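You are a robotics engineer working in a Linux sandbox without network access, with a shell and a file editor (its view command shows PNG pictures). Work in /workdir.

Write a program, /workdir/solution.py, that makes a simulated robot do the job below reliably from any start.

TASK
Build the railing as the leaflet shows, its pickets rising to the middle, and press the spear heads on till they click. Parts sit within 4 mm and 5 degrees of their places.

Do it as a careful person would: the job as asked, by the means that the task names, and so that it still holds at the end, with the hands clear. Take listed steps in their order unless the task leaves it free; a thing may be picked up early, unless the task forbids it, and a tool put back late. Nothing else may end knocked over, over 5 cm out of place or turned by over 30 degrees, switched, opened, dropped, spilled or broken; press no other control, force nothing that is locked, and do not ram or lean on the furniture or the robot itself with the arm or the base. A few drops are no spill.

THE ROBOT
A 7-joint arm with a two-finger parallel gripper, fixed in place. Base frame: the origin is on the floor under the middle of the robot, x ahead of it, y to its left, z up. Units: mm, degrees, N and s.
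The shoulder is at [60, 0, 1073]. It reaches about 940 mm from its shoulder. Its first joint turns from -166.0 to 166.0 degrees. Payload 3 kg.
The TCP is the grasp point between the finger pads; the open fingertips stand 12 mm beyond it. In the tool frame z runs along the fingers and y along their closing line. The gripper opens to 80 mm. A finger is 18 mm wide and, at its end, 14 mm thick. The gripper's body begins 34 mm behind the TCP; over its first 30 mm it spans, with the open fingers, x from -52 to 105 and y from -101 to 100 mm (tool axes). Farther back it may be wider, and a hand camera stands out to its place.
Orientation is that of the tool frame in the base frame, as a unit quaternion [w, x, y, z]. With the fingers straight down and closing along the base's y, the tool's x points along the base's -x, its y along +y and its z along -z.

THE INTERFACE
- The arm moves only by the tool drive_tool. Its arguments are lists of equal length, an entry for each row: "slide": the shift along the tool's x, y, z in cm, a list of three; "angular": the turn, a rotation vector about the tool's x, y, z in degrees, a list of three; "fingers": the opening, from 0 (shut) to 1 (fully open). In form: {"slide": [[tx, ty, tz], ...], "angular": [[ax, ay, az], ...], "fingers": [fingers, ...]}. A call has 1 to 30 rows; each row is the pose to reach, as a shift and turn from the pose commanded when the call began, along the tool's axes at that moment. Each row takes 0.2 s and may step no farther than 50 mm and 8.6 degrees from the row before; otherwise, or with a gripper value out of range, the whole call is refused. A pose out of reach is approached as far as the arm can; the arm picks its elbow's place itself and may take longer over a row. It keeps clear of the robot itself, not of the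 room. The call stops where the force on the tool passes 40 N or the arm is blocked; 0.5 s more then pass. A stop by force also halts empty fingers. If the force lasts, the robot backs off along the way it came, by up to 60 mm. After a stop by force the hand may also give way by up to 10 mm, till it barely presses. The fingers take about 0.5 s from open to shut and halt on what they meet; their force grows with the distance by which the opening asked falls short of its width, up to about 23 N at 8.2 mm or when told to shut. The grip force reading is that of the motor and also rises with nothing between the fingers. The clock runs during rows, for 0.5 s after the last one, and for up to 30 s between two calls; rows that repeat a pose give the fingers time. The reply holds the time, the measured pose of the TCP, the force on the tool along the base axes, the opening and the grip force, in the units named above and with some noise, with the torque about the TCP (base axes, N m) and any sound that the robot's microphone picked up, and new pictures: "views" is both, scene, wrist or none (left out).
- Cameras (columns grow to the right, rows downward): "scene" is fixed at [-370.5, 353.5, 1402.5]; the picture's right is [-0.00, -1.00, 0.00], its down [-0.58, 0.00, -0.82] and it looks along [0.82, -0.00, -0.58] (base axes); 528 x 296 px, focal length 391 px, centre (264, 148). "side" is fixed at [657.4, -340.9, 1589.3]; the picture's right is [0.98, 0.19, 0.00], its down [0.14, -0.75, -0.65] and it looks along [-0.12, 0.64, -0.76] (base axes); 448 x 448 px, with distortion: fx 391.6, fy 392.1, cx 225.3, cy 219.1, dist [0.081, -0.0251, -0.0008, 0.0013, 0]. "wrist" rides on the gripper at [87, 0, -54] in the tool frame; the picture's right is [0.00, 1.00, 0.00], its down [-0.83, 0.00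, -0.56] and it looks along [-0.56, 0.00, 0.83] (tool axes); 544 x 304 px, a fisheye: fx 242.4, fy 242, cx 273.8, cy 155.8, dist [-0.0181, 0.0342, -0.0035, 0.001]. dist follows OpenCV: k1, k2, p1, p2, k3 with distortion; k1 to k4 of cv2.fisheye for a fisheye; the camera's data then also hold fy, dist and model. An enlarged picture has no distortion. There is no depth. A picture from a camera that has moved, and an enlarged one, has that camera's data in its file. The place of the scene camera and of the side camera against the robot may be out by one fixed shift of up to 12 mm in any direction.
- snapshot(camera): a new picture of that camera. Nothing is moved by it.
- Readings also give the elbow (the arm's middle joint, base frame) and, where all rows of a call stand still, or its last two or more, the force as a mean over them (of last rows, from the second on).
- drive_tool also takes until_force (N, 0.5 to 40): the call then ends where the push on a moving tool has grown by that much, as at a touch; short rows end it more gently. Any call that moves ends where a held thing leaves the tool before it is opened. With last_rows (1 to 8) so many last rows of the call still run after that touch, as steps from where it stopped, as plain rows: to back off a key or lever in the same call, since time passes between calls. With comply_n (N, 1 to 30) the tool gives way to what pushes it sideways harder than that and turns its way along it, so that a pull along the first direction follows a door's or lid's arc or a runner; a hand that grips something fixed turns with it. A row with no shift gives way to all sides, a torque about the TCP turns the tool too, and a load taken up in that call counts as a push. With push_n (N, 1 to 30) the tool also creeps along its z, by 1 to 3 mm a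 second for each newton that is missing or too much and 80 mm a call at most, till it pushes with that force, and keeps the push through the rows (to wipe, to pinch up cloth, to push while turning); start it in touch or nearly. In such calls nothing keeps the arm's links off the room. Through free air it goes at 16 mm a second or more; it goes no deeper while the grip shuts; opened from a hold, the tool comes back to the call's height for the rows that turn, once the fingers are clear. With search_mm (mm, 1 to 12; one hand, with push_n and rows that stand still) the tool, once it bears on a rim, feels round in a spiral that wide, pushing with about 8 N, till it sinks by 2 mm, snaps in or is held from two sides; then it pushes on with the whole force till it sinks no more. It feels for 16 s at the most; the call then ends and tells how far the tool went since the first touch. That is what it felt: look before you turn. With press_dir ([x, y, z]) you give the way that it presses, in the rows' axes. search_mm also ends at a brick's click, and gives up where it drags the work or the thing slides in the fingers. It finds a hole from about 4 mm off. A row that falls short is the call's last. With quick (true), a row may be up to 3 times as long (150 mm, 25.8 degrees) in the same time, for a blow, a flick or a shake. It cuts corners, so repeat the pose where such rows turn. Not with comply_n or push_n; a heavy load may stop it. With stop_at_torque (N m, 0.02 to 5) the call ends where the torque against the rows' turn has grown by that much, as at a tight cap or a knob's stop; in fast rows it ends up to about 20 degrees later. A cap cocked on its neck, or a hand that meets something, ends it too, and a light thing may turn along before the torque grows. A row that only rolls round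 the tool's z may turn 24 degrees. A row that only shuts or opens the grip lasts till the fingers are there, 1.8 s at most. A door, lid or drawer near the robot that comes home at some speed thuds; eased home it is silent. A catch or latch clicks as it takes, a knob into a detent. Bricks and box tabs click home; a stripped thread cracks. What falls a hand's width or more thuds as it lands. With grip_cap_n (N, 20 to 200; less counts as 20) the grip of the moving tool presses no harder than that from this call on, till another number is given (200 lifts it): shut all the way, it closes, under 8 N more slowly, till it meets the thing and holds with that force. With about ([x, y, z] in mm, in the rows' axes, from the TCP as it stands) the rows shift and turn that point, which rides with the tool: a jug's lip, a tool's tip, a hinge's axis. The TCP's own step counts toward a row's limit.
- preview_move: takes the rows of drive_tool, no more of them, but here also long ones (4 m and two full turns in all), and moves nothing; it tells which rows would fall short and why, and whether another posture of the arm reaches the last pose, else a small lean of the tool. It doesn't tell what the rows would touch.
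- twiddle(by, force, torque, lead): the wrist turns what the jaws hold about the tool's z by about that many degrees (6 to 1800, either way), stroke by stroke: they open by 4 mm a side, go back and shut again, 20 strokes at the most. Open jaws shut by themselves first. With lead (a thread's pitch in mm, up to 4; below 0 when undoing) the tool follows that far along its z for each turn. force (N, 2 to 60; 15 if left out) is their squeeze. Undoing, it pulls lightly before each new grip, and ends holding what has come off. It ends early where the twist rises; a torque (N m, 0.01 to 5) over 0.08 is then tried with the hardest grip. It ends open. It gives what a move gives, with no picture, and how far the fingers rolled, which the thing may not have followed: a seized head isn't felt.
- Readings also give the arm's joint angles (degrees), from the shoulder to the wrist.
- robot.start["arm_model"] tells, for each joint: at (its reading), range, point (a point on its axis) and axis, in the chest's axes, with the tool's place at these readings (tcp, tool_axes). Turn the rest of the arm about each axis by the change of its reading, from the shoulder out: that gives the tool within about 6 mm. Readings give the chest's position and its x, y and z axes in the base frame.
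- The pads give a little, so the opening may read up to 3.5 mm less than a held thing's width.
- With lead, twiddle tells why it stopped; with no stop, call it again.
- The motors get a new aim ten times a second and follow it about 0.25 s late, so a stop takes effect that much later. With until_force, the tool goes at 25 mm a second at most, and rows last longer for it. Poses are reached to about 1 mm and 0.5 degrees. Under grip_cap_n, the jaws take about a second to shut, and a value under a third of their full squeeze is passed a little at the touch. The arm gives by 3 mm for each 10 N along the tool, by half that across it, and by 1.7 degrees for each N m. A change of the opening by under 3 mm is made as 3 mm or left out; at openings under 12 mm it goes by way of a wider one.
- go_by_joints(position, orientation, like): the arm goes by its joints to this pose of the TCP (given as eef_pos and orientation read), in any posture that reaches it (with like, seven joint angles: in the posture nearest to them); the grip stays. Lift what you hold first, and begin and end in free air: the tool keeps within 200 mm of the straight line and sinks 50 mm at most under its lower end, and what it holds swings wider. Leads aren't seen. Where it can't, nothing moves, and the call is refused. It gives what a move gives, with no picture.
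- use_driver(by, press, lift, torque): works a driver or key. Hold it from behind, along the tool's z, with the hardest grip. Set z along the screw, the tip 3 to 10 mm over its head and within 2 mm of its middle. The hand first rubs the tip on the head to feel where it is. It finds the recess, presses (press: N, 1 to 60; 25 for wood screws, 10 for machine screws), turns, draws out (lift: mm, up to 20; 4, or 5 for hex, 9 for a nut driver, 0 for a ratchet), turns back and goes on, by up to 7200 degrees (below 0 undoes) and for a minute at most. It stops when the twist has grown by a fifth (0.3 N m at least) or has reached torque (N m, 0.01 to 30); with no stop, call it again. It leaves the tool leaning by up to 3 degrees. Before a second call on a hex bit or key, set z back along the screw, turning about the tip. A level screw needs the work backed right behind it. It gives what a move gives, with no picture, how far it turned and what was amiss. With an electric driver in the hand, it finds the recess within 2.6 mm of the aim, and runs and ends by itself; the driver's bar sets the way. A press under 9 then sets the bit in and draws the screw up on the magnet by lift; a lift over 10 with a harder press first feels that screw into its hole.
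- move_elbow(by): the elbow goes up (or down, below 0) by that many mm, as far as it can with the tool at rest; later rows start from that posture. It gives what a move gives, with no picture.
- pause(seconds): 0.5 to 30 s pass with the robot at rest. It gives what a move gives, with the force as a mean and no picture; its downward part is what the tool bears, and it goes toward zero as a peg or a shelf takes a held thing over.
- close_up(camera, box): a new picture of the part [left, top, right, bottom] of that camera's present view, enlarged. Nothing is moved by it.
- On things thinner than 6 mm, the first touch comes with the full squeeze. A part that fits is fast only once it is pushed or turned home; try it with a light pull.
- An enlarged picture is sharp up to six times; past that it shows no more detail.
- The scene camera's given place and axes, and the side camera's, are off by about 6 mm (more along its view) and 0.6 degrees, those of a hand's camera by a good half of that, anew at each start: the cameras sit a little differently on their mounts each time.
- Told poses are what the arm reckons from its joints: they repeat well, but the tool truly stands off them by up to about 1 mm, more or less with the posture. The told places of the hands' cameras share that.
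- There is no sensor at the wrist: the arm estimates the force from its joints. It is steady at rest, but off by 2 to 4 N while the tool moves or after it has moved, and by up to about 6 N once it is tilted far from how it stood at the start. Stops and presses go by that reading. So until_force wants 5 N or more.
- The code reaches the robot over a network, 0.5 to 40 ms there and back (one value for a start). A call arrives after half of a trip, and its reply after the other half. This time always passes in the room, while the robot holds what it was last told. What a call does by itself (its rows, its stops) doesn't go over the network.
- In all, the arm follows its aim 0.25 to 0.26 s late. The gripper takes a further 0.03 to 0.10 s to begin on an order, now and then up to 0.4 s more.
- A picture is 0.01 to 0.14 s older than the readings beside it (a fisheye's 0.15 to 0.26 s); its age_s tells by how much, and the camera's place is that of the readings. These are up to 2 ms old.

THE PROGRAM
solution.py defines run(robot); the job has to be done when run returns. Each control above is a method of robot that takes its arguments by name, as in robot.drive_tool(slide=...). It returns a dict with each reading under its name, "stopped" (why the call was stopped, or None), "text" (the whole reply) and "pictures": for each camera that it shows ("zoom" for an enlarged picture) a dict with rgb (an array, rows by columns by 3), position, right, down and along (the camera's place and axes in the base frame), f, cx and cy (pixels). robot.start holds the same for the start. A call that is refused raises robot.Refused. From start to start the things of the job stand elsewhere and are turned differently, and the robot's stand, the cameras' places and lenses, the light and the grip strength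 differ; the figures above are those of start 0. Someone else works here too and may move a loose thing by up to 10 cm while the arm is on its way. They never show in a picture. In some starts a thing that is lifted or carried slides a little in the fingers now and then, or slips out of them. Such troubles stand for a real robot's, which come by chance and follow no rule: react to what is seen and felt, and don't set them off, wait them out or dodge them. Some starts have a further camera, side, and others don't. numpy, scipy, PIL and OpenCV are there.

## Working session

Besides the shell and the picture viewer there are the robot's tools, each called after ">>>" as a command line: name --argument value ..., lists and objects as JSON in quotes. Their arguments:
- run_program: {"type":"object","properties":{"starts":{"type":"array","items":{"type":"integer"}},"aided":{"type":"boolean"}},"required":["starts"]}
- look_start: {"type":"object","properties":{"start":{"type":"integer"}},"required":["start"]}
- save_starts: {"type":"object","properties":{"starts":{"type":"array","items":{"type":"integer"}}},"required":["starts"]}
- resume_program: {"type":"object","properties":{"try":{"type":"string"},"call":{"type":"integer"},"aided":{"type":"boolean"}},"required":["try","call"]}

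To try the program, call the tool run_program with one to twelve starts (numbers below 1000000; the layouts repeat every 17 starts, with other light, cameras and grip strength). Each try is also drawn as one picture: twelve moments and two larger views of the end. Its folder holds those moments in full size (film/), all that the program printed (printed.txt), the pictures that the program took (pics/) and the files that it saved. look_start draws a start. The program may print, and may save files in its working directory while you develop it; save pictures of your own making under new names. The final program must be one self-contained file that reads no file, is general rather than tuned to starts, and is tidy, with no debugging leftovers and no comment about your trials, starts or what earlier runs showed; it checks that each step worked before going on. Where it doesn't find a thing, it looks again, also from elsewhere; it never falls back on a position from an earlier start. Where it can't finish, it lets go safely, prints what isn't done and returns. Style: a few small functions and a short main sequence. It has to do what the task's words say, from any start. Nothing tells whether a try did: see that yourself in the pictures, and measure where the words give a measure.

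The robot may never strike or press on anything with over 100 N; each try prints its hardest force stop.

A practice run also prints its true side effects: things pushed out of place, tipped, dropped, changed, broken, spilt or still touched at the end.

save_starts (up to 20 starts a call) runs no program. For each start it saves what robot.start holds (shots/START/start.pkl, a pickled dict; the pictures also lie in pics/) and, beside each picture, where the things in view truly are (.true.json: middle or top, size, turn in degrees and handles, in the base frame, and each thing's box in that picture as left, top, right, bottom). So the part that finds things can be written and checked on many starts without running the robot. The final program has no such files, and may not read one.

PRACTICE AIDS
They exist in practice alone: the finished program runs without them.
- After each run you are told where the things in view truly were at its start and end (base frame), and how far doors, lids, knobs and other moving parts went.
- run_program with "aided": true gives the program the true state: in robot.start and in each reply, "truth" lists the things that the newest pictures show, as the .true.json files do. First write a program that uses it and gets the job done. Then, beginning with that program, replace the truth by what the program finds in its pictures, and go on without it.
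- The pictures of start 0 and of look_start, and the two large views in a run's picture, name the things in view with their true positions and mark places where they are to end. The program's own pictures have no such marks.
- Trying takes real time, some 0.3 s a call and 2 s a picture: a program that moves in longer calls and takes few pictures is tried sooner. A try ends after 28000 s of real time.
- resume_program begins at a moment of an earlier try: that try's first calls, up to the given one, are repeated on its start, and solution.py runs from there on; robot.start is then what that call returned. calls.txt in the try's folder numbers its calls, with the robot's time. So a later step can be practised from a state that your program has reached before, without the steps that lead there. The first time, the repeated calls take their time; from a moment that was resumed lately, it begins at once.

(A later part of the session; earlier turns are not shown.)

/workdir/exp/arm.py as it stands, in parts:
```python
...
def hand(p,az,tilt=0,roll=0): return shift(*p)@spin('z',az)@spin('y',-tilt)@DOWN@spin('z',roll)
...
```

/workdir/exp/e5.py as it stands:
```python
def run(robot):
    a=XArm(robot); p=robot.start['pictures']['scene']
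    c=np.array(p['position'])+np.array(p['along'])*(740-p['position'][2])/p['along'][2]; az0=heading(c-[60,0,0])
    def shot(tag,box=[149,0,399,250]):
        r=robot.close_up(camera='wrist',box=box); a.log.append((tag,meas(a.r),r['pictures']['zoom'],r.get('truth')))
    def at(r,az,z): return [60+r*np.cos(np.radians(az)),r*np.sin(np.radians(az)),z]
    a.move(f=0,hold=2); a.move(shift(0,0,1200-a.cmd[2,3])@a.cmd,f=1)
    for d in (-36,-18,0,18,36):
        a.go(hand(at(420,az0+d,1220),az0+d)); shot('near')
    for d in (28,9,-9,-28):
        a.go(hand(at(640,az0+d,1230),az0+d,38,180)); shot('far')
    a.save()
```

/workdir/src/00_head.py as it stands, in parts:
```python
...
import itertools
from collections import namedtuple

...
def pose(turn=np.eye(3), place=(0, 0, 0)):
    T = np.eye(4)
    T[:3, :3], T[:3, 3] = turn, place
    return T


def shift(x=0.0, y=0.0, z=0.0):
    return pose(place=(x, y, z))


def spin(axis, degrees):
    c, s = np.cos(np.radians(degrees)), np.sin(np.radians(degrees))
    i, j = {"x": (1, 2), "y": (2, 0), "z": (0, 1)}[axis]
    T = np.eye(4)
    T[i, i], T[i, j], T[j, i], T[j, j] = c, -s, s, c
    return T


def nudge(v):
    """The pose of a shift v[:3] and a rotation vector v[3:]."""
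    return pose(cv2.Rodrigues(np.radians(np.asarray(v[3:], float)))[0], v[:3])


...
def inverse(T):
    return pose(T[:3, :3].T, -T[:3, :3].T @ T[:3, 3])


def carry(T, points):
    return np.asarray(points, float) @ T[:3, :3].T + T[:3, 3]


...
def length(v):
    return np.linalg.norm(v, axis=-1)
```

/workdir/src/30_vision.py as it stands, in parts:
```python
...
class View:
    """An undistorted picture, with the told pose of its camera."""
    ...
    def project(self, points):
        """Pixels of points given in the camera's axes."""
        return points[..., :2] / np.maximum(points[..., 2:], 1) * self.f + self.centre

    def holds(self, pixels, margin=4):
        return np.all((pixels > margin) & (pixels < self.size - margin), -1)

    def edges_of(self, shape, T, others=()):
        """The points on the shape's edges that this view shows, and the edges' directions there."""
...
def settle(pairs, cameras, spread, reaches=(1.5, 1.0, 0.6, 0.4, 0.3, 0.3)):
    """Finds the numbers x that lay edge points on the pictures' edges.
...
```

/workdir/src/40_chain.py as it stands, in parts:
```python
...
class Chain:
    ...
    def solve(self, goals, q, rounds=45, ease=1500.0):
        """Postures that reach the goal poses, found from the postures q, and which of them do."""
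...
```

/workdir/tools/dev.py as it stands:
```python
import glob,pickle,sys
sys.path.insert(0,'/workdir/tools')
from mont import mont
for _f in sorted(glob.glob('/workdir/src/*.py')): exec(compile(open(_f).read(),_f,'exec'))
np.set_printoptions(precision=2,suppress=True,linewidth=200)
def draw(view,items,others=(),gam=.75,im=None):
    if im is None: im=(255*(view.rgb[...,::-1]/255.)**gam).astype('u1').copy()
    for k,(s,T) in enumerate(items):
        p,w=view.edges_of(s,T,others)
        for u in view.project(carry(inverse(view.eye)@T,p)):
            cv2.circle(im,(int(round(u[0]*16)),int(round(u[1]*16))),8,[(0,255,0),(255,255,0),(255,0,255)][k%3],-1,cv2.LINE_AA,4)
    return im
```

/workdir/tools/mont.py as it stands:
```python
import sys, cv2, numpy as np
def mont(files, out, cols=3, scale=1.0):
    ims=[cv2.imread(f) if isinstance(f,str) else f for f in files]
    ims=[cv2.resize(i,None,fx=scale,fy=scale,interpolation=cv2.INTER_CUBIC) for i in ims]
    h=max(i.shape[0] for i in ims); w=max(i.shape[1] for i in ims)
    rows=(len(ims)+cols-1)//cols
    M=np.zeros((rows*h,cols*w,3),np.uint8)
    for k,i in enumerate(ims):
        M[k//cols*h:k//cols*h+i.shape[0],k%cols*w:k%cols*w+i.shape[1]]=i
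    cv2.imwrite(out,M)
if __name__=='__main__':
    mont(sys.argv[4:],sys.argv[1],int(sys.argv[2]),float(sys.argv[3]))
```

View /workdir/tmp/a.png

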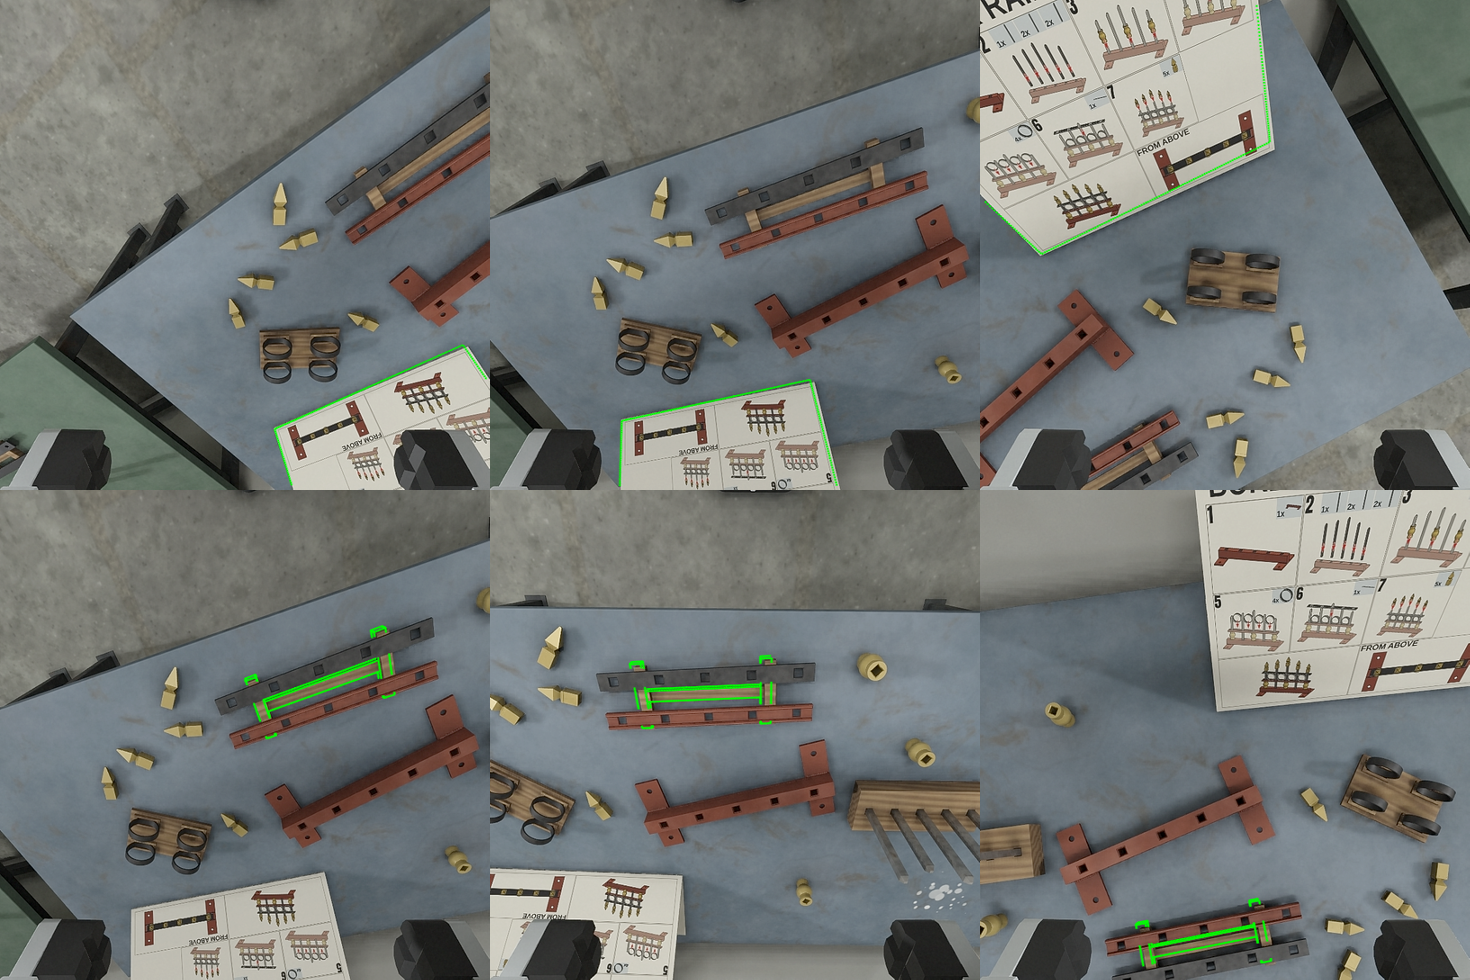

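```bash
cd /workdir && cat > src/10_shape.py <<'EOF'
# ---------------------------------------------------------------- shapes

def box(x0, x1, y0, y1, z0, z1):
    return np.array(list(itertools.product((x0, x1), (y0, y1), (z0, z1))), float)


def square(width, z, x=0.0):
    return np.array([(x + i * width / 2, j * width / 2, z) for i, j in ((1, 1), (-1, 1), (-1, -1), (1, -1))])


def circle(width, z, x=0.0, y=0.0, corners=32):
    a = np.arange(corners) * 2 * np.pi / corners
    return np.c_[x + width / 2 * np.cos(a), y + width / 2 * np.sin(a), np.full(corners, z)]


def stack(section, *levels):
    return np.vstack([section(width, z) for width, z in levels])


class Shape:
    """A thing made of convex solids, with outlines (corners, facing along z) drawn on it.

    points lie on its edges, core inside it (outside a bore along z) and halo round it.
    """

    def __init__(self, solids, outlines=(), step=2.0, bore=0.0):
        self.solids, self.corners, self.planes, edges = solids, np.vstack(solids), [], []
        for corners in solids:
            hull = ConvexHull(corners)
            self.planes.append(np.unique(hull.equations.round(4), axis=0))
            for i, (face, neighbours) in enumerate(zip(hull.simplices, hull.neighbors)):
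                for k, j in enumerate(neighbours):
                    if j > i and hull.equations[i, :3] @ hull.equations[j, :3] < 0.9999:
                        edges.append((*corners[np.delete(face, k)], *hull.equations[[i, j], :3]))
        for corners, facing in outlines:
            edges += [(a, b, (0, 0, facing), (0, 0, 0)) for a, b in zip(corners, np.roll(corners, 1, 0))]
        rows = []
        for a, b, one, other in edges:
            count = max(1, round(length(b - a) / step))
            rows += [(a + (b - a) * (k + 0.5) / count, (b - a) / length(b - a), one, other) for k in range(count)]
        self.points, self.ways, self.one, self.other = np.array(rows, float).transpose(1, 0, 2)
        self.sharp = np.sum(self.one * self.other, 1) < 0.9
        self.low, self.high = self.corners.min(0), self.corners.max(0)
        self.middle = (self.low + self.high) / 2
        cloud = np.random.default_rng(0).uniform(self.low - 8 * step, self.high + 8 * step, (20000, 3))
        depth = np.maximum(self.gap(cloud), bore / 2 - length(cloud[:, :2]))
        self.core, self.halo = cloud[depth < -0.4 * step], cloud[(depth > 3 * step) & (depth < 7 * step)]
        self.skin = np.vstack([thinned(np.vstack([self.corners, self.points]), 2.5 * step), thinned(self.core, 6 * step)])

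    def hides(self, eye, points):
        """Which of the points lie behind this thing, seen from the eye."""
        hidden = np.zeros(len(points), bool)
        for planes in self.planes:
            out = planes[:, :3] @ eye + planes[:, 3] + 0.15
            rate = (points - eye) @ planes[:, :3].T
            cross = -out / np.where(abs(rate) < 1e-9, 1e-9, rate)
            enter = np.where(rate < 0, cross, 0).max(1)
            hidden |= np.maximum(enter, 0) < np.where(rate >= 0, cross, 1).min(1).clip(max=1)
        return hidden

    def gap(self, points):
        """How far each point lies outside this thing, at the least."""
        return np.min([(points @ planes[:, :3].T + planes[:, 3]).max(-1) for planes in self.planes], 0)


def thinned(points, cell):
    return points[np.unique(np.floor(points / cell), axis=0, return_index=True)[1]]


EOF
cat > src/20_parts.py <<'EOF'
# ---------------------------------------------------------------- the parts

PITCH, SEAT, BEAM = 64, 12, 38        # bottom rail: holes apart, their floor, its top
HOLES = [PITCH * k for k in range(-2, 3)]
UPRIGHT, LYING, FLIPPED = np.eye(4), spin("y", 90), spin("x", 180)
QUARTERS = [spin("z", a) for a in (0, 90, 180, 270)]


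class Kind:
    """A sort of thing: how it looks, how it can rest on the table and which turns leave it the same."""

    def __init__(self, name, shape, colour, rests, turns=QUARTERS[::2]):
        self.name, self.shape, self.colour, self.rests, self.turns = name, shape, colour, rests, np.array(turns)


def picket(name, size):
    shape = Shape([stack(square, (10, 0), (10, size - 7), (4, size))])
    return Kind(name, shape, "steel", [shift(z=5), shift(z=5) @ LYING], QUARTERS)


def holes(width, z, facing=1):
    return [(square(width, z, x), facing) for x in HOLES]


def flange(side):
    return np.vstack([box(-150, 150, 7.2 * side, 12 * side, 4.7, 8.2),
                      box(-148.5, 148.5, 8.7 * side, 10.5 * side, 9.7, 9.7)])


BASE = Kind("bottom rail", Shape(
    [box(-160, 160, -13, 13, 6, BEAM), box(120, 160, -70, 70, 0, 6), box(-160, -120, -70, 70, 0, 6)],
    holes(14.3, BEAM) + [(circle(9, 6, x, y, 12), 1) for x in (-140, 140) for y in (-52, 52)]), "red", [UPRIGHT])
SHORT, MEDIUM, LONG = picket("short picket", 170), picket("medium picket", 190), picket("long picket", 210)
COLLAR = Kind("collar", Shape(
    [stack(circle, (24.2, 25 * s), (24.2, 20 * s), (19.5, 14 * s)) for s in (1, -1)]
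    + [stack(circle, (19.5, -14), (27.5, -8), (30, -3.5), (30, 3.5), (27.5, 8), (19.5, 14))],
    [(square(13.2, 25 * s), s) for s in (1, -1)], 1.5),
    "brass", [shift(z=25), shift(z=15) @ LYING], [q @ f for f in (UPRIGHT, FLIPPED) for q in QUARTERS])
CHANNEL = Kind("channel rail", Shape(
    [box(-150, 150, -12, 12, 0, 4.7), flange(1), flange(-1)], holes(14.2, 4.7) + holes(12, 0, -1)),
    "red", [shift(z=14), UPRIGHT])
RING = Kind("ring", Shape(
    [stack(circle, (51, -5.9), (51, 5.9))], [(circle(45, 5.9 * s), s) for s in (1, -1)], 1.5, bore=45),
    "iron", [shift(z=33.5) @ spin("x", 90), shift(z=6)],
    [spin("z", a) @ f for f in (UPRIGHT, FLIPPED) for a in range(0, 360, 10)])
FLAT = Kind("flat rail", Shape([box(-150, 150, -12, 12, -2.5, 2.5)], holes(13.7, 2.5) + holes(13.7, -2.5, -1)),
            "iron", [shift(z=16.5), shift(z=2.5)], [q @ f for f in (UPRIGHT, FLIPPED) for q in QUARTERS[::2]])
SPEAR = Kind("spear head", Shape(
    [stack(square, (16.7, 0), (16.7, 20)), stack(square, (17.1, 20), (17.1, 23), (8, 26)),
     stack(square, (8, 26), (18, 34), (2.4, 58))], [(square(13, 0), -1)], 1.0),
    "brass", [shift(z=8.4) @ spin("y", 89), UPRIGHT], QUARTERS)

LEAFLET = Kind("leaflet", Shape([np.array([(x, y, z) for x in (-210, 210) for y, z in ((0, 0), (126, 269), (190, 0))])],
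                                step=6.0), "paper", [UPRIGHT], [UPRIGHT])
STAND = Kind("picket stand", Shape([box(-105, 105, -40, 40, 0, 35)], step=3.0), "wood", [UPRIGHT])
CRADLES = Kind("ring stand", Shape(
    [box(-72, 72, -45, 45, 0, 8)] + [box(x - 23, x + 23, y + 6.7 * s, y + 10.7 * s, 8, 14)
                                     for x in (-42, 42) for y in (-28, 28) for s in (1, -1)]), "wood", [UPRIGHT])
TRESTLE = Kind("trestle", Shape([box(x - 7.5, x + 7.5, -47, 47, 0, 14) for x in (-90, 90)] + [box(-90, 90, -8, 8, 0, 10)]),
               "wood", [UPRIGHT])


EOF
cat > exp/data.py <<'EOF'
exec(open('/workdir/tools/dev.py').read())
import time
def rundir(n): return f'/workdir/runs/{"009" if n<29 else "010"}_start{n}'
def survey(n):
    L=pickle.load(open(rundir(n)+'/log.pkl','rb')); return L
NAMES={'bottom rail':BASE,'short picket':SHORT,'medium picket':MEDIUM,'long picket':LONG,'cast collar':COLLAR,'channel rail':CHANNEL,'flat rail':FLAT,'iron ring':RING,'spear head':SPEAR}
def true_things(tr):
    out=[]
    for t in tr:
        k=NAMES[t['name']]; R=spin('z',t['yaw']+(180 if k is SPEAR else 0))@k.rests[0]; R[:3,3]=0
        T=shift(*t['centre'])@R@shift(*-k.shape.middle); out.append((k,T))
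    return out
EOF
cat > exp/col.py <<'EOF'
exec(open('exp/data.py').read())
def fit(views,shape,T,spread,reaches):
    pairs=[p for p in [(v,*v.edges_of(shape,T)) for v in views] if len(p[1])>5]
    if not pairs: return T,0
    x,q=settle(pairs,lambda x:[inverse(v.eye)@T@nudge(x) for v,_,_ in pairs],spread,reaches); return T@nudge(x),q
rows={}
for n in range(17,34):
    L=survey(n); tt=true_things(L[2][3]); out={}; tabs=[]
    B=[T for k,T in tt if k is BASE][0]
    for l in L:
        v=View(l[2]); im=cv2.GaussianBlur(v.rgb.astype('f4'),(0,0),1)
        f=np.log(im+4); F=np.dstack([f[...,0]-f[...,1],f[...,2]-f[...,1],f[...,1]])
        def samp(P):
            u=v.project(carry(inverse(v.eye),P)); u=u[v.holds(u)&(u[:,1]<470)].round().astype(int); return F[u[:,1],u[:,0]]
        s=samp(B[:3,3]+np.random.uniform(-1,1,(500,3))*[250,250,0])
        if len(s)>100: out.setdefault('table',[]).append(s); tabs.append(np.median(s[:,2]))
        for k,T in tt:
            if len(samp(carry(T,k.shape.core)))<.8*len(k.shape.core): continue
            T,q=fit([v],k.shape,T,(3,3,3,.1,.1,.5),(4,3,2,1.5))
            out.setdefault(k.name.split()[-1] if 'picket' in k.name else k.name,[]).append(samp(carry(T,k.shape.core[:100])))
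        P=samp(B[:3,3]+np.random.uniform(-1,1,(1,3)))
        ps=[T for k,T in tt if k is MEDIUM]; S=pose(ps[0][:3,:3],np.mean([T[:3,3] for k,T in tt if 'picket' in k.name],0)-[0,0,5])
        out.setdefault('wood',[]).append(samp(carry(S,np.random.uniform(-1,1,(100,3))*[95,6,0]+[0,-26,35])))
    t=np.median(np.vstack(out['table']),0); print(n,'table',t,'range',np.ptp(tabs).round(2))
    for k,s in out.items(): rows.setdefault(k,[]).append(np.vstack(s)-t)
pickle.dump(rows,open('tmp/col.pkl','wb'))
for k,r in rows.items():
    m=np.array([np.median(s,0) for s in r]); a=np.vstack(r); print(f'{k:14s}',np.median(m,0),'between starts',m.min(0),m.max(0),'10-90',np.percentile(a,10,0),np.percentile(a,90,0))
EOF
time python exp/col.py
```

```text
17 table [-0.14  0.1   4.54] range 0.16
18 table [-0.06  0.02  4.66] range 0.12
19 table [-0.11  0.12  4.55] range 0.11
20 table [-0.08  0.05  4.55] range 0.19
21 table [-0.06 -0.01  4.48] range 0.17
22 table [-0.11  0.07  4.49] range 0.18
23 table [-0.06  0.01  4.34] range 0.19
24 table [-0.07  0.06  4.59] range 0.15
25 table [-0.15  0.13  4.59] range 0.14
26 table [-0.05 -0.04  4.59] range 0.24
27 table [-0.09  0.07  4.64] range 0.18
28 table [-0.1   0.11  4.5 ] range 0.18
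29 table [-0.02 -0.    4.47] range 0.43
30 table [-0.07  0.03  4.65] range 0.16
31 table [-0.04  0.04  4.48] range 0.19
32 table [-0.06  0.06  4.58] range 0.21
33 table [-0.09  0.07  4.48] range 0.26
table          [0. 0. 0.] between starts [ 0.  0. -0.] [0. 0. 0.] 10-90 [-0.03 -0.31 -0.52] [0.6  0.02 0.22]
ring           [ 0.15 -0.14 -0.9 ] between starts [ 0.13 -0.24 -1.11] [ 0.23 -0.11 -0.04] 10-90 [ 0.06 -0.33 -1.37] [ 0.29 -0.05 -0.31]
spear head     [ 0.22 -0.55  0.4 ] between starts [ 0.19 -0.61  0.23] [ 0.23 -0.5   0.53] 10-90 [ 0.18 -0.66 -0.13] [ 0.25 -0.39  0.57]
wood           [ 0.32 -0.41  0.03] between starts [ 0.3  -0.45 -0.16] [ 0.35 -0.37  0.13] 10-90 [ 0.3  -0.45 -0.16] [ 0.35 -0.36  0.18]
bottom rail    [ 0.69 -0.3  -0.48] between starts [ 0.66 -0.34 -0.6 ] [ 0.72 -0.29 -0.39] 10-90 [ 0.6  -0.35 -1.14] [ 0.8  -0.25 -0.26]
collar         [ 0.23 -0.61  0.12] between starts [ 0.21 -0.63  0.05] [ 0.24 -0.57  0.26] 10-90 [ 0.19 -0.74 -0.47] [ 0.27 -0.43  0.41]
channel rail   [ 0.65 -0.27 -0.48] between starts [ 0.61 -0.29 -0.58] [ 0.68 -0.24 -0.36] 10-90 [ 0.33 -0.31 -0.79] [ 0.72 -0.08 -0.32]
flat rail      [ 0.1  -0.08 -0.5 ] between starts [ 0.09 -0.11 -0.61] [ 0.11 -0.07 -0.4 ] 10-90 [ 0.05 -0.1  -0.79] [ 0.12 -0.03 -0.35]
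picket         [ 0.2  -0.2  -0.29] between starts [ 0.17 -0.22 -0.43] [ 0.22 -0.17 -0.18] 10-90 [ 0.09 -0.4  -0.63] [ 0.32 -0.09 -0.02]
real	0m36.467s
user	0m38.505s
sys	0m1.077s
```

```bash
cd /workdir && sed -i 's/"steel"/"iron"/' src/20_parts.py && cat > src/30_vision.py <<'EOF'
# ---------------------------------------------------------------- fitting shapes to pictures

# log(R/G), log(B/G) and log(G) against the table top's own, and how widely each scatters
COLOURS = {"table": ((0.0, 0.0, -0.1), (0.045, 0.045, 0.4)), "red": ((0.66, -0.29, -0.55), (0.11, 0.07, 0.45)),
           "brass": ((0.22, -0.58, 0.15), (0.045, 0.11, 0.5)), "wood": ((0.32, -0.41, 0.0), (0.045, 0.06, 0.35)),
           "iron": ((0.15, -0.14, -0.65), (0.06, 0.07, 0.4)), "paper": ((0.15, -0.2, 0.75), (0.07, 0.09, 0.25))}


def tints(rgb):
    r, g, b = np.log(cv2.GaussianBlur(rgb.astype(np.float32), (0, 0), 1.0) + 4).transpose(2, 0, 1)
    return np.dstack([r - g, b - g, g])


class View:
    """An undistorted picture, with the told pose of its camera and the hand that hides part of it."""

    def __init__(self, picture, hand):
        axes = Rotation.from_matrix(np.array([picture[k] for k in ("right", "down", "along")]).T)
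        self.told = self.eye = pose(axes.as_matrix(), picture["position"])
        self.f, self.centre = picture["f"], np.array([picture["cx"], picture["cy"]]) - 0.5
        self.rgb, self.hand, self.table_tint = picture["rgb"], hand, None
        self.size = np.array(self.rgb.shape[1::-1])
        self.lab = cv2.cvtColor(self.rgb.astype(np.float32) / 255, cv2.COLOR_RGB2Lab) * np.float32([1, 1.5, 1.5])

    @cached_property
    def colours(self):
        """For each colour, how likely each pixel is to be of it."""
        tint = tints(self.rgb) - self.table_tint
        odds = {name: np.exp(-0.5 * np.sum(((tint - mean) / spread) ** 2, 2)) for name, (mean, spread) in COLOURS.items()}
        total = sum(odds.values()) + 0.003
        return {name: np.float32(odd / total) for name, odd in odds.items()}

    def project(self, points):
        """Pixels of points given in the camera's axes."""
        return points[..., :2] / np.maximum(points[..., 2:], 1) * self.f + self.centre

    def pixels(self, T, points):
        return self.project(carry(inverse(self.eye) @ T, points))

    def holds(self, pixels, margin=4):
        return np.all((pixels > margin) & (pixels < self.size - margin), -1)

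    def sample(self, image, pixels):
        column, row = np.moveaxis(np.clip(pixels.round(), 0, self.size - 1).astype(int), -1, 0)
        return image[row, column]

    def open_to(self, T, points, others):
        """Which of the points are in the picture and behind nothing."""
        shown = self.holds(self.pixels(T, points))
        shown[shown] = unhidden(self.eye[:3, 3], carry(T, points[shown]), [*others, self.hand])
        return shown

    def edges_of(self, shape, T, others=()):
        """The points on the shape's edges that this view shows, and the edges' directions there."""
        ray = carry(inverse(T), self.eye[:3, 3]) - shape.points
        ray /= length(ray)[:, None]
        one, other = np.sum(ray * shape.one, 1), np.sum(ray * shape.other, 1)
        shown = np.where(shape.sharp, np.maximum(one, other) > 0.02, one * other < 0)
        shown &= abs(np.sum(ray * shape.ways, 1)) < 0.97
        shown[shown] = self.open_to(T, shape.points[shown], [(shape, T), *others])
        return shape.points[shown], shape.ways[shown]

    def lines(self, C, points, ways):
        """Pixels and unit normals of edge points; C takes the points to the camera's axes."""
        pixels = self.project(carry(C, points))
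        along = self.project(carry(C, points + 0.1 * ways)) - pixels
        return pixels, along[:, ::-1] * (1, -1) / length(along)[:, None]

    def nearest_edge(self, pixels, normals, reach):
        """How far along each normal the likeliest edge lies, and how clear it is (0 to 1)."""
        step = max(0.5, reach / 8)
        across = np.arange(-24, 25) * step
        along = np.array([-3, -1.5, 0, 1.5, 3])[:, None, None] * (normals[:, ::-1] * (1, -1))[:, None, None]
        grid = np.float32(pixels[:, None, None] + across[:, None] * normals[:, None, None] + along)
        grid = grid.reshape(len(pixels), -1, 2)
        colours = cv2.remap(self.lab, grid, None, cv2.INTER_LINEAR, borderMode=cv2.BORDER_REPLICATE)
        colours = colours.reshape(len(pixels), 5, -1, 3).mean(1)
        colours = cv2.GaussianBlur(colours, (7, 1), max(0.8, 0.9 / step))
        strength = length(np.gradient(colours, axis=1)) / min(step, 1)
        clear = strength / (strength + 1.0)
        peak = (strength >= np.roll(strength, 1, 1)) & (strength > np.roll(strength, -1, 1))
        best = (peak * clear ** 2 * np.exp(-0.5 * (across / reach) ** 2))[:, 1:-1].argmax(1) + 1
        a, b, c = (strength[np.arange(len(best)), best + k] for k in (-1, 0, 1))
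        offset = across[best] + step * np.clip(0.5 * (a - c) / np.minimum(a - 2 * b + c, -1e-6), -1, 1)
        return offset, b ** 2 / (b ** 2 + 0.8 ** 2)

    def grain(self, blur):
        """Per pixel, the cosine and sine of twice the direction across the edge there."""
        smooth = cv2.GaussianBlur(self.lab, (0, 0), 1.2)
        gy, gx = np.gradient(smooth, axis=(0, 1))
        xx, yy, xy = (gx * gx).sum(2), (gy * gy).sum(2), (gx * gy).sum(2)
        return cv2.GaussianBlur(np.dstack([xx - yy, 2 * xy]) / (xx + yy + 0.7)[..., None], (0, 0), blur)

    def outside(self, things):
        """A mask of the pixels that show none of the things, nor the hand."""
        mask = np.ones(self.rgb.shape[:2], np.float32)
        for shape, T in [*things, self.hand]:
            for solid in shape.solids:
                corners = carry(inverse(self.eye) @ T, solid)
                if corners[:, 2].min() > 10:
                    cv2.fillConvexPoly(mask, cv2.convexHull(self.project(corners).round().astype(np.int32)), 0)
        return cv2.erode(mask, np.ones((5, 5)))

    def flattened(self, image, origin, cell, size):
        """The image as it lies on a level square of cells, the first of them at origin."""
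        C = inverse(self.eye) @ shift(*origin)
        lens = np.array([[self.f, 0, self.centre[0]], [0, self.f, self.centre[1]], [0, 0, 1]])
        warp = lens @ (C[:3, [0, 1, 3]] * (cell, cell, 1))
        return cv2.warpPerspective(image, warp, (size, size), flags=cv2.INTER_LINEAR | cv2.WARP_INVERSE_MAP)


def unhidden(eye, points, things):
    """Which of the points can be seen from the eye past the things (shape, pose)."""
    shown = np.ones(len(points), bool)
    for shape, T in things:
        origin, ends = carry(inverse(T), eye), carry(inverse(T), points)
        near = shown & np.all((np.minimum(ends, origin) < shape.high) & (np.maximum(ends, origin) > shape.low), 1)
        if near.any():
            shown[near] = ~shape.hides(origin, ends[near])
    return shown


def settle(pairs, cameras, spread, reaches):
    """Finds the numbers x that lay edge points on the pictures' edges.

    pairs holds (view, points, ways); cameras(x) gives, for each pair, the pose of its points in the
    camera; spread is how far each number is likely to be from 0. Returns x and the share of the
    points that then lie on an edge.
    """
    x, spread = np.zeros(len(spread)), np.asarray(spread, float)
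    for reach in reaches:
        here = cameras(x)
        moved = [cameras(x + 0.01 * e) for e in np.eye(len(x))]
        slopes, misses, clears, reach_px = [], [], [], []
        for i, (view, points, ways) in enumerate(pairs):
            pixels, normals = view.lines(here[i], points, ways)
            reach_px.append(np.full(len(points), max(1.0, reach * view.f / carry(here[i], points)[:, 2].mean())))
            miss, clear = view.nearest_edge(pixels, normals, reach_px[-1][0])
            slopes.append(np.array([np.sum((view.project(carry(m[i], points)) - pixels) * normals, 1) / 0.01
                                    for m in moved]).T)
            misses.append(miss)
            clears.append(clear)
        slope, miss, clear, reach_px = map(np.concatenate, (slopes, misses, clears, reach_px))
        change = np.zeros(len(x))
        for _ in range(5):
            rest = (miss - slope @ change) / reach_px
            weight = clear / (1 + 2 * rest ** 2) ** 2 / (2 * reach_px) ** 2
            change = np.linalg.solve(slope.T @ (slope * weight[:, None]) + np.diag(spread ** -2),
                                     slope.T @ (weight * miss) - x / spread ** 2)
        x += change
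    return x, np.mean(clear * (abs(rest) < 1))


def shown_edges(views, shape, T, others):
    pairs = [(view, *view.edges_of(shape, T, others)) for view in views]
    return [pair for pair in pairs if len(pair[1]) > 8]


def fit(views, kind, T, frame, spread, others, reach=1.5):
    """The pose near T whose edges fit the views, and how well they and its colour do (0 to 1).

    spread is how far T may be off, as a nudge in the axes of frame.
    """
    support, own = 0.0, inverse(frame) @ T
    for reaches in (np.geomspace(reach, 1, 2 + int(reach)), (0.7, 0.5, 0.4, 0.4)):
        pairs = shown_edges(views, kind.shape, frame @ own, others)
        if not pairs:
            return T, 0.0
        eyes = [inverse(view.eye) @ frame for view, _, _ in pairs]
        x, support = settle(pairs, lambda x: eyes @ (nudge(x) @ own), spread, reaches)
        own = nudge(x) @ own
    T, core = frame @ own, kind.shape.core[:200]
    colour = np.concatenate([view.sample(view.colours[kind.colour], view.pixels(T, core[view.open_to(T, core, others)]))
                             for view in views])
    return T, support * min(1.0, (colour.sum() + 1) / (len(colour) + 3) / 0.5)


def search(views, kind, T, frame, span, others):
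    """Like fit, for a thing that may be off by as much as span."""
    radius = length(carry(inverse(frame) @ T, kind.shape.corners)).max()
    strides = np.array([2.0] * 3 + [np.degrees(3 / radius)] * 3)
    steps = [np.arange(-n, n + 1) * stride for n, stride in zip(span // strides, strides)]
    shifts = np.array(list(itertools.product(*steps[:3]))) @ frame[:3, :3].T
    grains = {view: view.grain(0.7 * view.f / length(view.eye[:3, 3] - T[:3, 3])) for view in views}
    found = []
    for turn in itertools.product(*steps[3:]):
        U = frame @ nudge((0, 0, 0, *turn)) @ inverse(frame) @ T
        score, count = np.zeros(len(shifts)), 20
        for view, points, ways in shown_edges(views, kind.shape, U, others):
            C = inverse(view.eye) @ U
            nx, ny = view.lines(C, points, ways)[1].T
            pixels = view.project(carry(C, points) + (shifts @ view.eye[:3, :3])[:, None])
            score += np.sum(view.sample(grains[view], pixels) * np.c_[nx * nx - ny * ny, 2 * nx * ny], (1, 2))
            count += len(points)
        found.append((score.max() / count, shift(*shifts[score.argmax()]) @ U))
    starts = [T] + [U for _, U in sorted(found, key=lambda entry: -entry[0])[:3]]
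    return max((fit(views, kind, U, frame, np.minimum(span, 3), others) for U in starts), key=lambda entry: entry[1])


def level(T, kind):
    """The level frame at the middle of a thing."""
    return shift(*carry(T, kind.shape.middle))


def colour_map(views, pictures, origin, cell, size):
    """The views' common word on a level square; pictures hold (value x weight, weight) for each."""
    total = sum(view.flattened(picture, origin, cell, size) for view, picture in zip(views, pictures))
    return total[..., 0] / (total[..., 1] + 0.3)


def spot(views, kind, rest, centre, radius, known, allowed):
    """Poses, best first, in which a thing resting so would fill a patch of its colour.

    It is looked for within radius of centre, where allowed(points), outside the known things.
    """
    shape, cell = kind.shape, 2 * max(kind.shape.step, 2)
    core, halo = (points[points[:, 2] > 1][:70] for points in (carry(rest, shape.core), carry(rest, shape.halo)))
    probes, weights = np.vstack([core, halo]), [1 / len(core)] * len(core) + [-0.8 / len(halo)] * len(halo)
    size, pad = int(2 * radius / cell), int(length(probes[:, :2]).max() / cell) + 2
    corner = centre - (radius, radius, 0)
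    pictures = [np.dstack([view.colours[kind.colour], np.ones(view.size[::-1], np.float32)]) * view.outside(known)[..., None]
                for view in views]
    layers = {k: colour_map(views, pictures, corner + np.array([-pad, -pad, k]) * cell, cell, size + 2 * pad)
              for k in set(np.round(probes[:, 2] / cell))}
    best, yaws = np.zeros((size, size), np.float32), np.zeros((size, size))
    for yaw in np.arange(0, 360, np.degrees(1.5 / pad)):
        score = np.zeros_like(best)
        for (i, j, k), weight in zip(np.round(carry(spin("z", yaw), probes) / cell).astype(int), weights):
            score += weight * layers[k][pad + j:pad + j + size, pad + i:pad + i + size]
        yaws[score > best] = yaw
        best = np.maximum(best, score)
    rows, columns = np.nonzero((best > 0.2) & (best == cv2.dilate(best, np.ones((7, 7)))))
    places = corner + np.c_[columns, rows, 0 * rows] * cell
    found = [(best[j, i], shift(*place) @ spin("z", yaws[j, i]) @ rest)
             for j, i, place, ok in zip(rows, columns, places, allowed(places)) if ok]
    return sorted(found, key=lambda entry: -entry[0])


EOF
sed -i 's/        self.solids, self.corners, self.planes, edges = solids, np.vstack(solids), \[\], \[\]/        self.solids, self.corners, self.step, self.planes, edges = solids, np.vstack(solids), step, [], []/' src/10_shape.py
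sed -i 's/^from collections import namedtuple/from collections import namedtuple\nfrom functools import cache, cached_property/' src/00_head.py
python - <<'EOF'
exec(open('exp/data.py').read())
for k in (BASE,SHORT,LONG,COLLAR,CHANNEL,RING,FLAT,SPEAR,LEAFLET,STAND,CRADLES,TRESTLE): s=k.shape; print(k.name,len(s.points),len(s.core),len(s.halo),len(s.skin))
st=pickle.load(open('shots/0/start.pkl','rb')); m=st['arm_model']
for k in m: print(k,np.array(m[k]).tolist())
print([k for k in st])
EOF
```

```text
bottom rail 1688 1364 4285 954
short picket 392 681 10729 207
long picket 472 699 10758 252
collar 1832 2034 6150 490
channel rail 2752 702 10131 570
ring 640 275 7969 256
flat rail 936 665 10767 476
spear head 736 2346 7161 352
leaflet 466 3680 5253 496
picket stand 436 3862 8549 312
ring stand 1380 1743 9135 641
trestle 908 799 6450 418
at [-1.85, -28.25, -1.34, 155.91, -0.78, 52.28, -2.54]
range [[-164.0, 164.0], [-99.0, 99.0], [-164.0, 164.0], [6.0, 174.0], [-164.0, 164.0], [-33.0, 179.0], [-209.0, 119.0]]
point [[60.0, 0.0, 0.0], [60.0, 0.0, 0.0], [-89.5, 4.8, 278.4], [-16.9, 0.6, 317.4], [337.0, -16.3, 148.0], [337.0, -16.3, 148.0], [425.0, -20.2, 41.1]]
axis [[0.0, 0.0, 1.0], [0.0323, 0.9995, 0.0], [-0.4731, 0.0153, 0.8809], [0.053, 0.9985, 0.0111], [0.7908, -0.0351, -0.6111], [0.0447, 0.999, 0.0003], [0.0008, 0.0003, -1.0]]
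slides [False, False, False, False, False, False, False]
tcp [425.1, -20.2, -58.9]
tool_axes [[-1.0, 0.0004, -0.0008], [0.0004, 1.0, 0.0003], [0.0008, 0.0003, -1.0]]
['stopped', 'text', 'clock', 'eef_pos', 'orientation', 'force', 'torque', 'finger_gap', 'finger_force', 'joint angles', 'elbow', 'chest position', 'chest axes', 'pictures', 'arm_model']
```

```bash
cd /workdir && rm -f tmp/a.png && python - <<'EOF'
import sys,pickle,cv2,numpy as np
sys.path.insert(0,'tools')
from mont import mont
L=pickle.load(open('runs/005_start0/log.pkl','rb')); L6=pickle.load(open('runs/006_start0/log.pkl','rb')); L8=pickle.load(open('runs/008_start0/log.pkl','rb'))
g=lambda l:(255*(l[2]['rgb'][...,::-1]/255.)**.7).astype('u1')
mont([g(L6[4]),g(L6[9]),g(L6[15]),g(L8[8])],'tmp/a.png',2,1.2)
EOF
```

```text
(no output)
```

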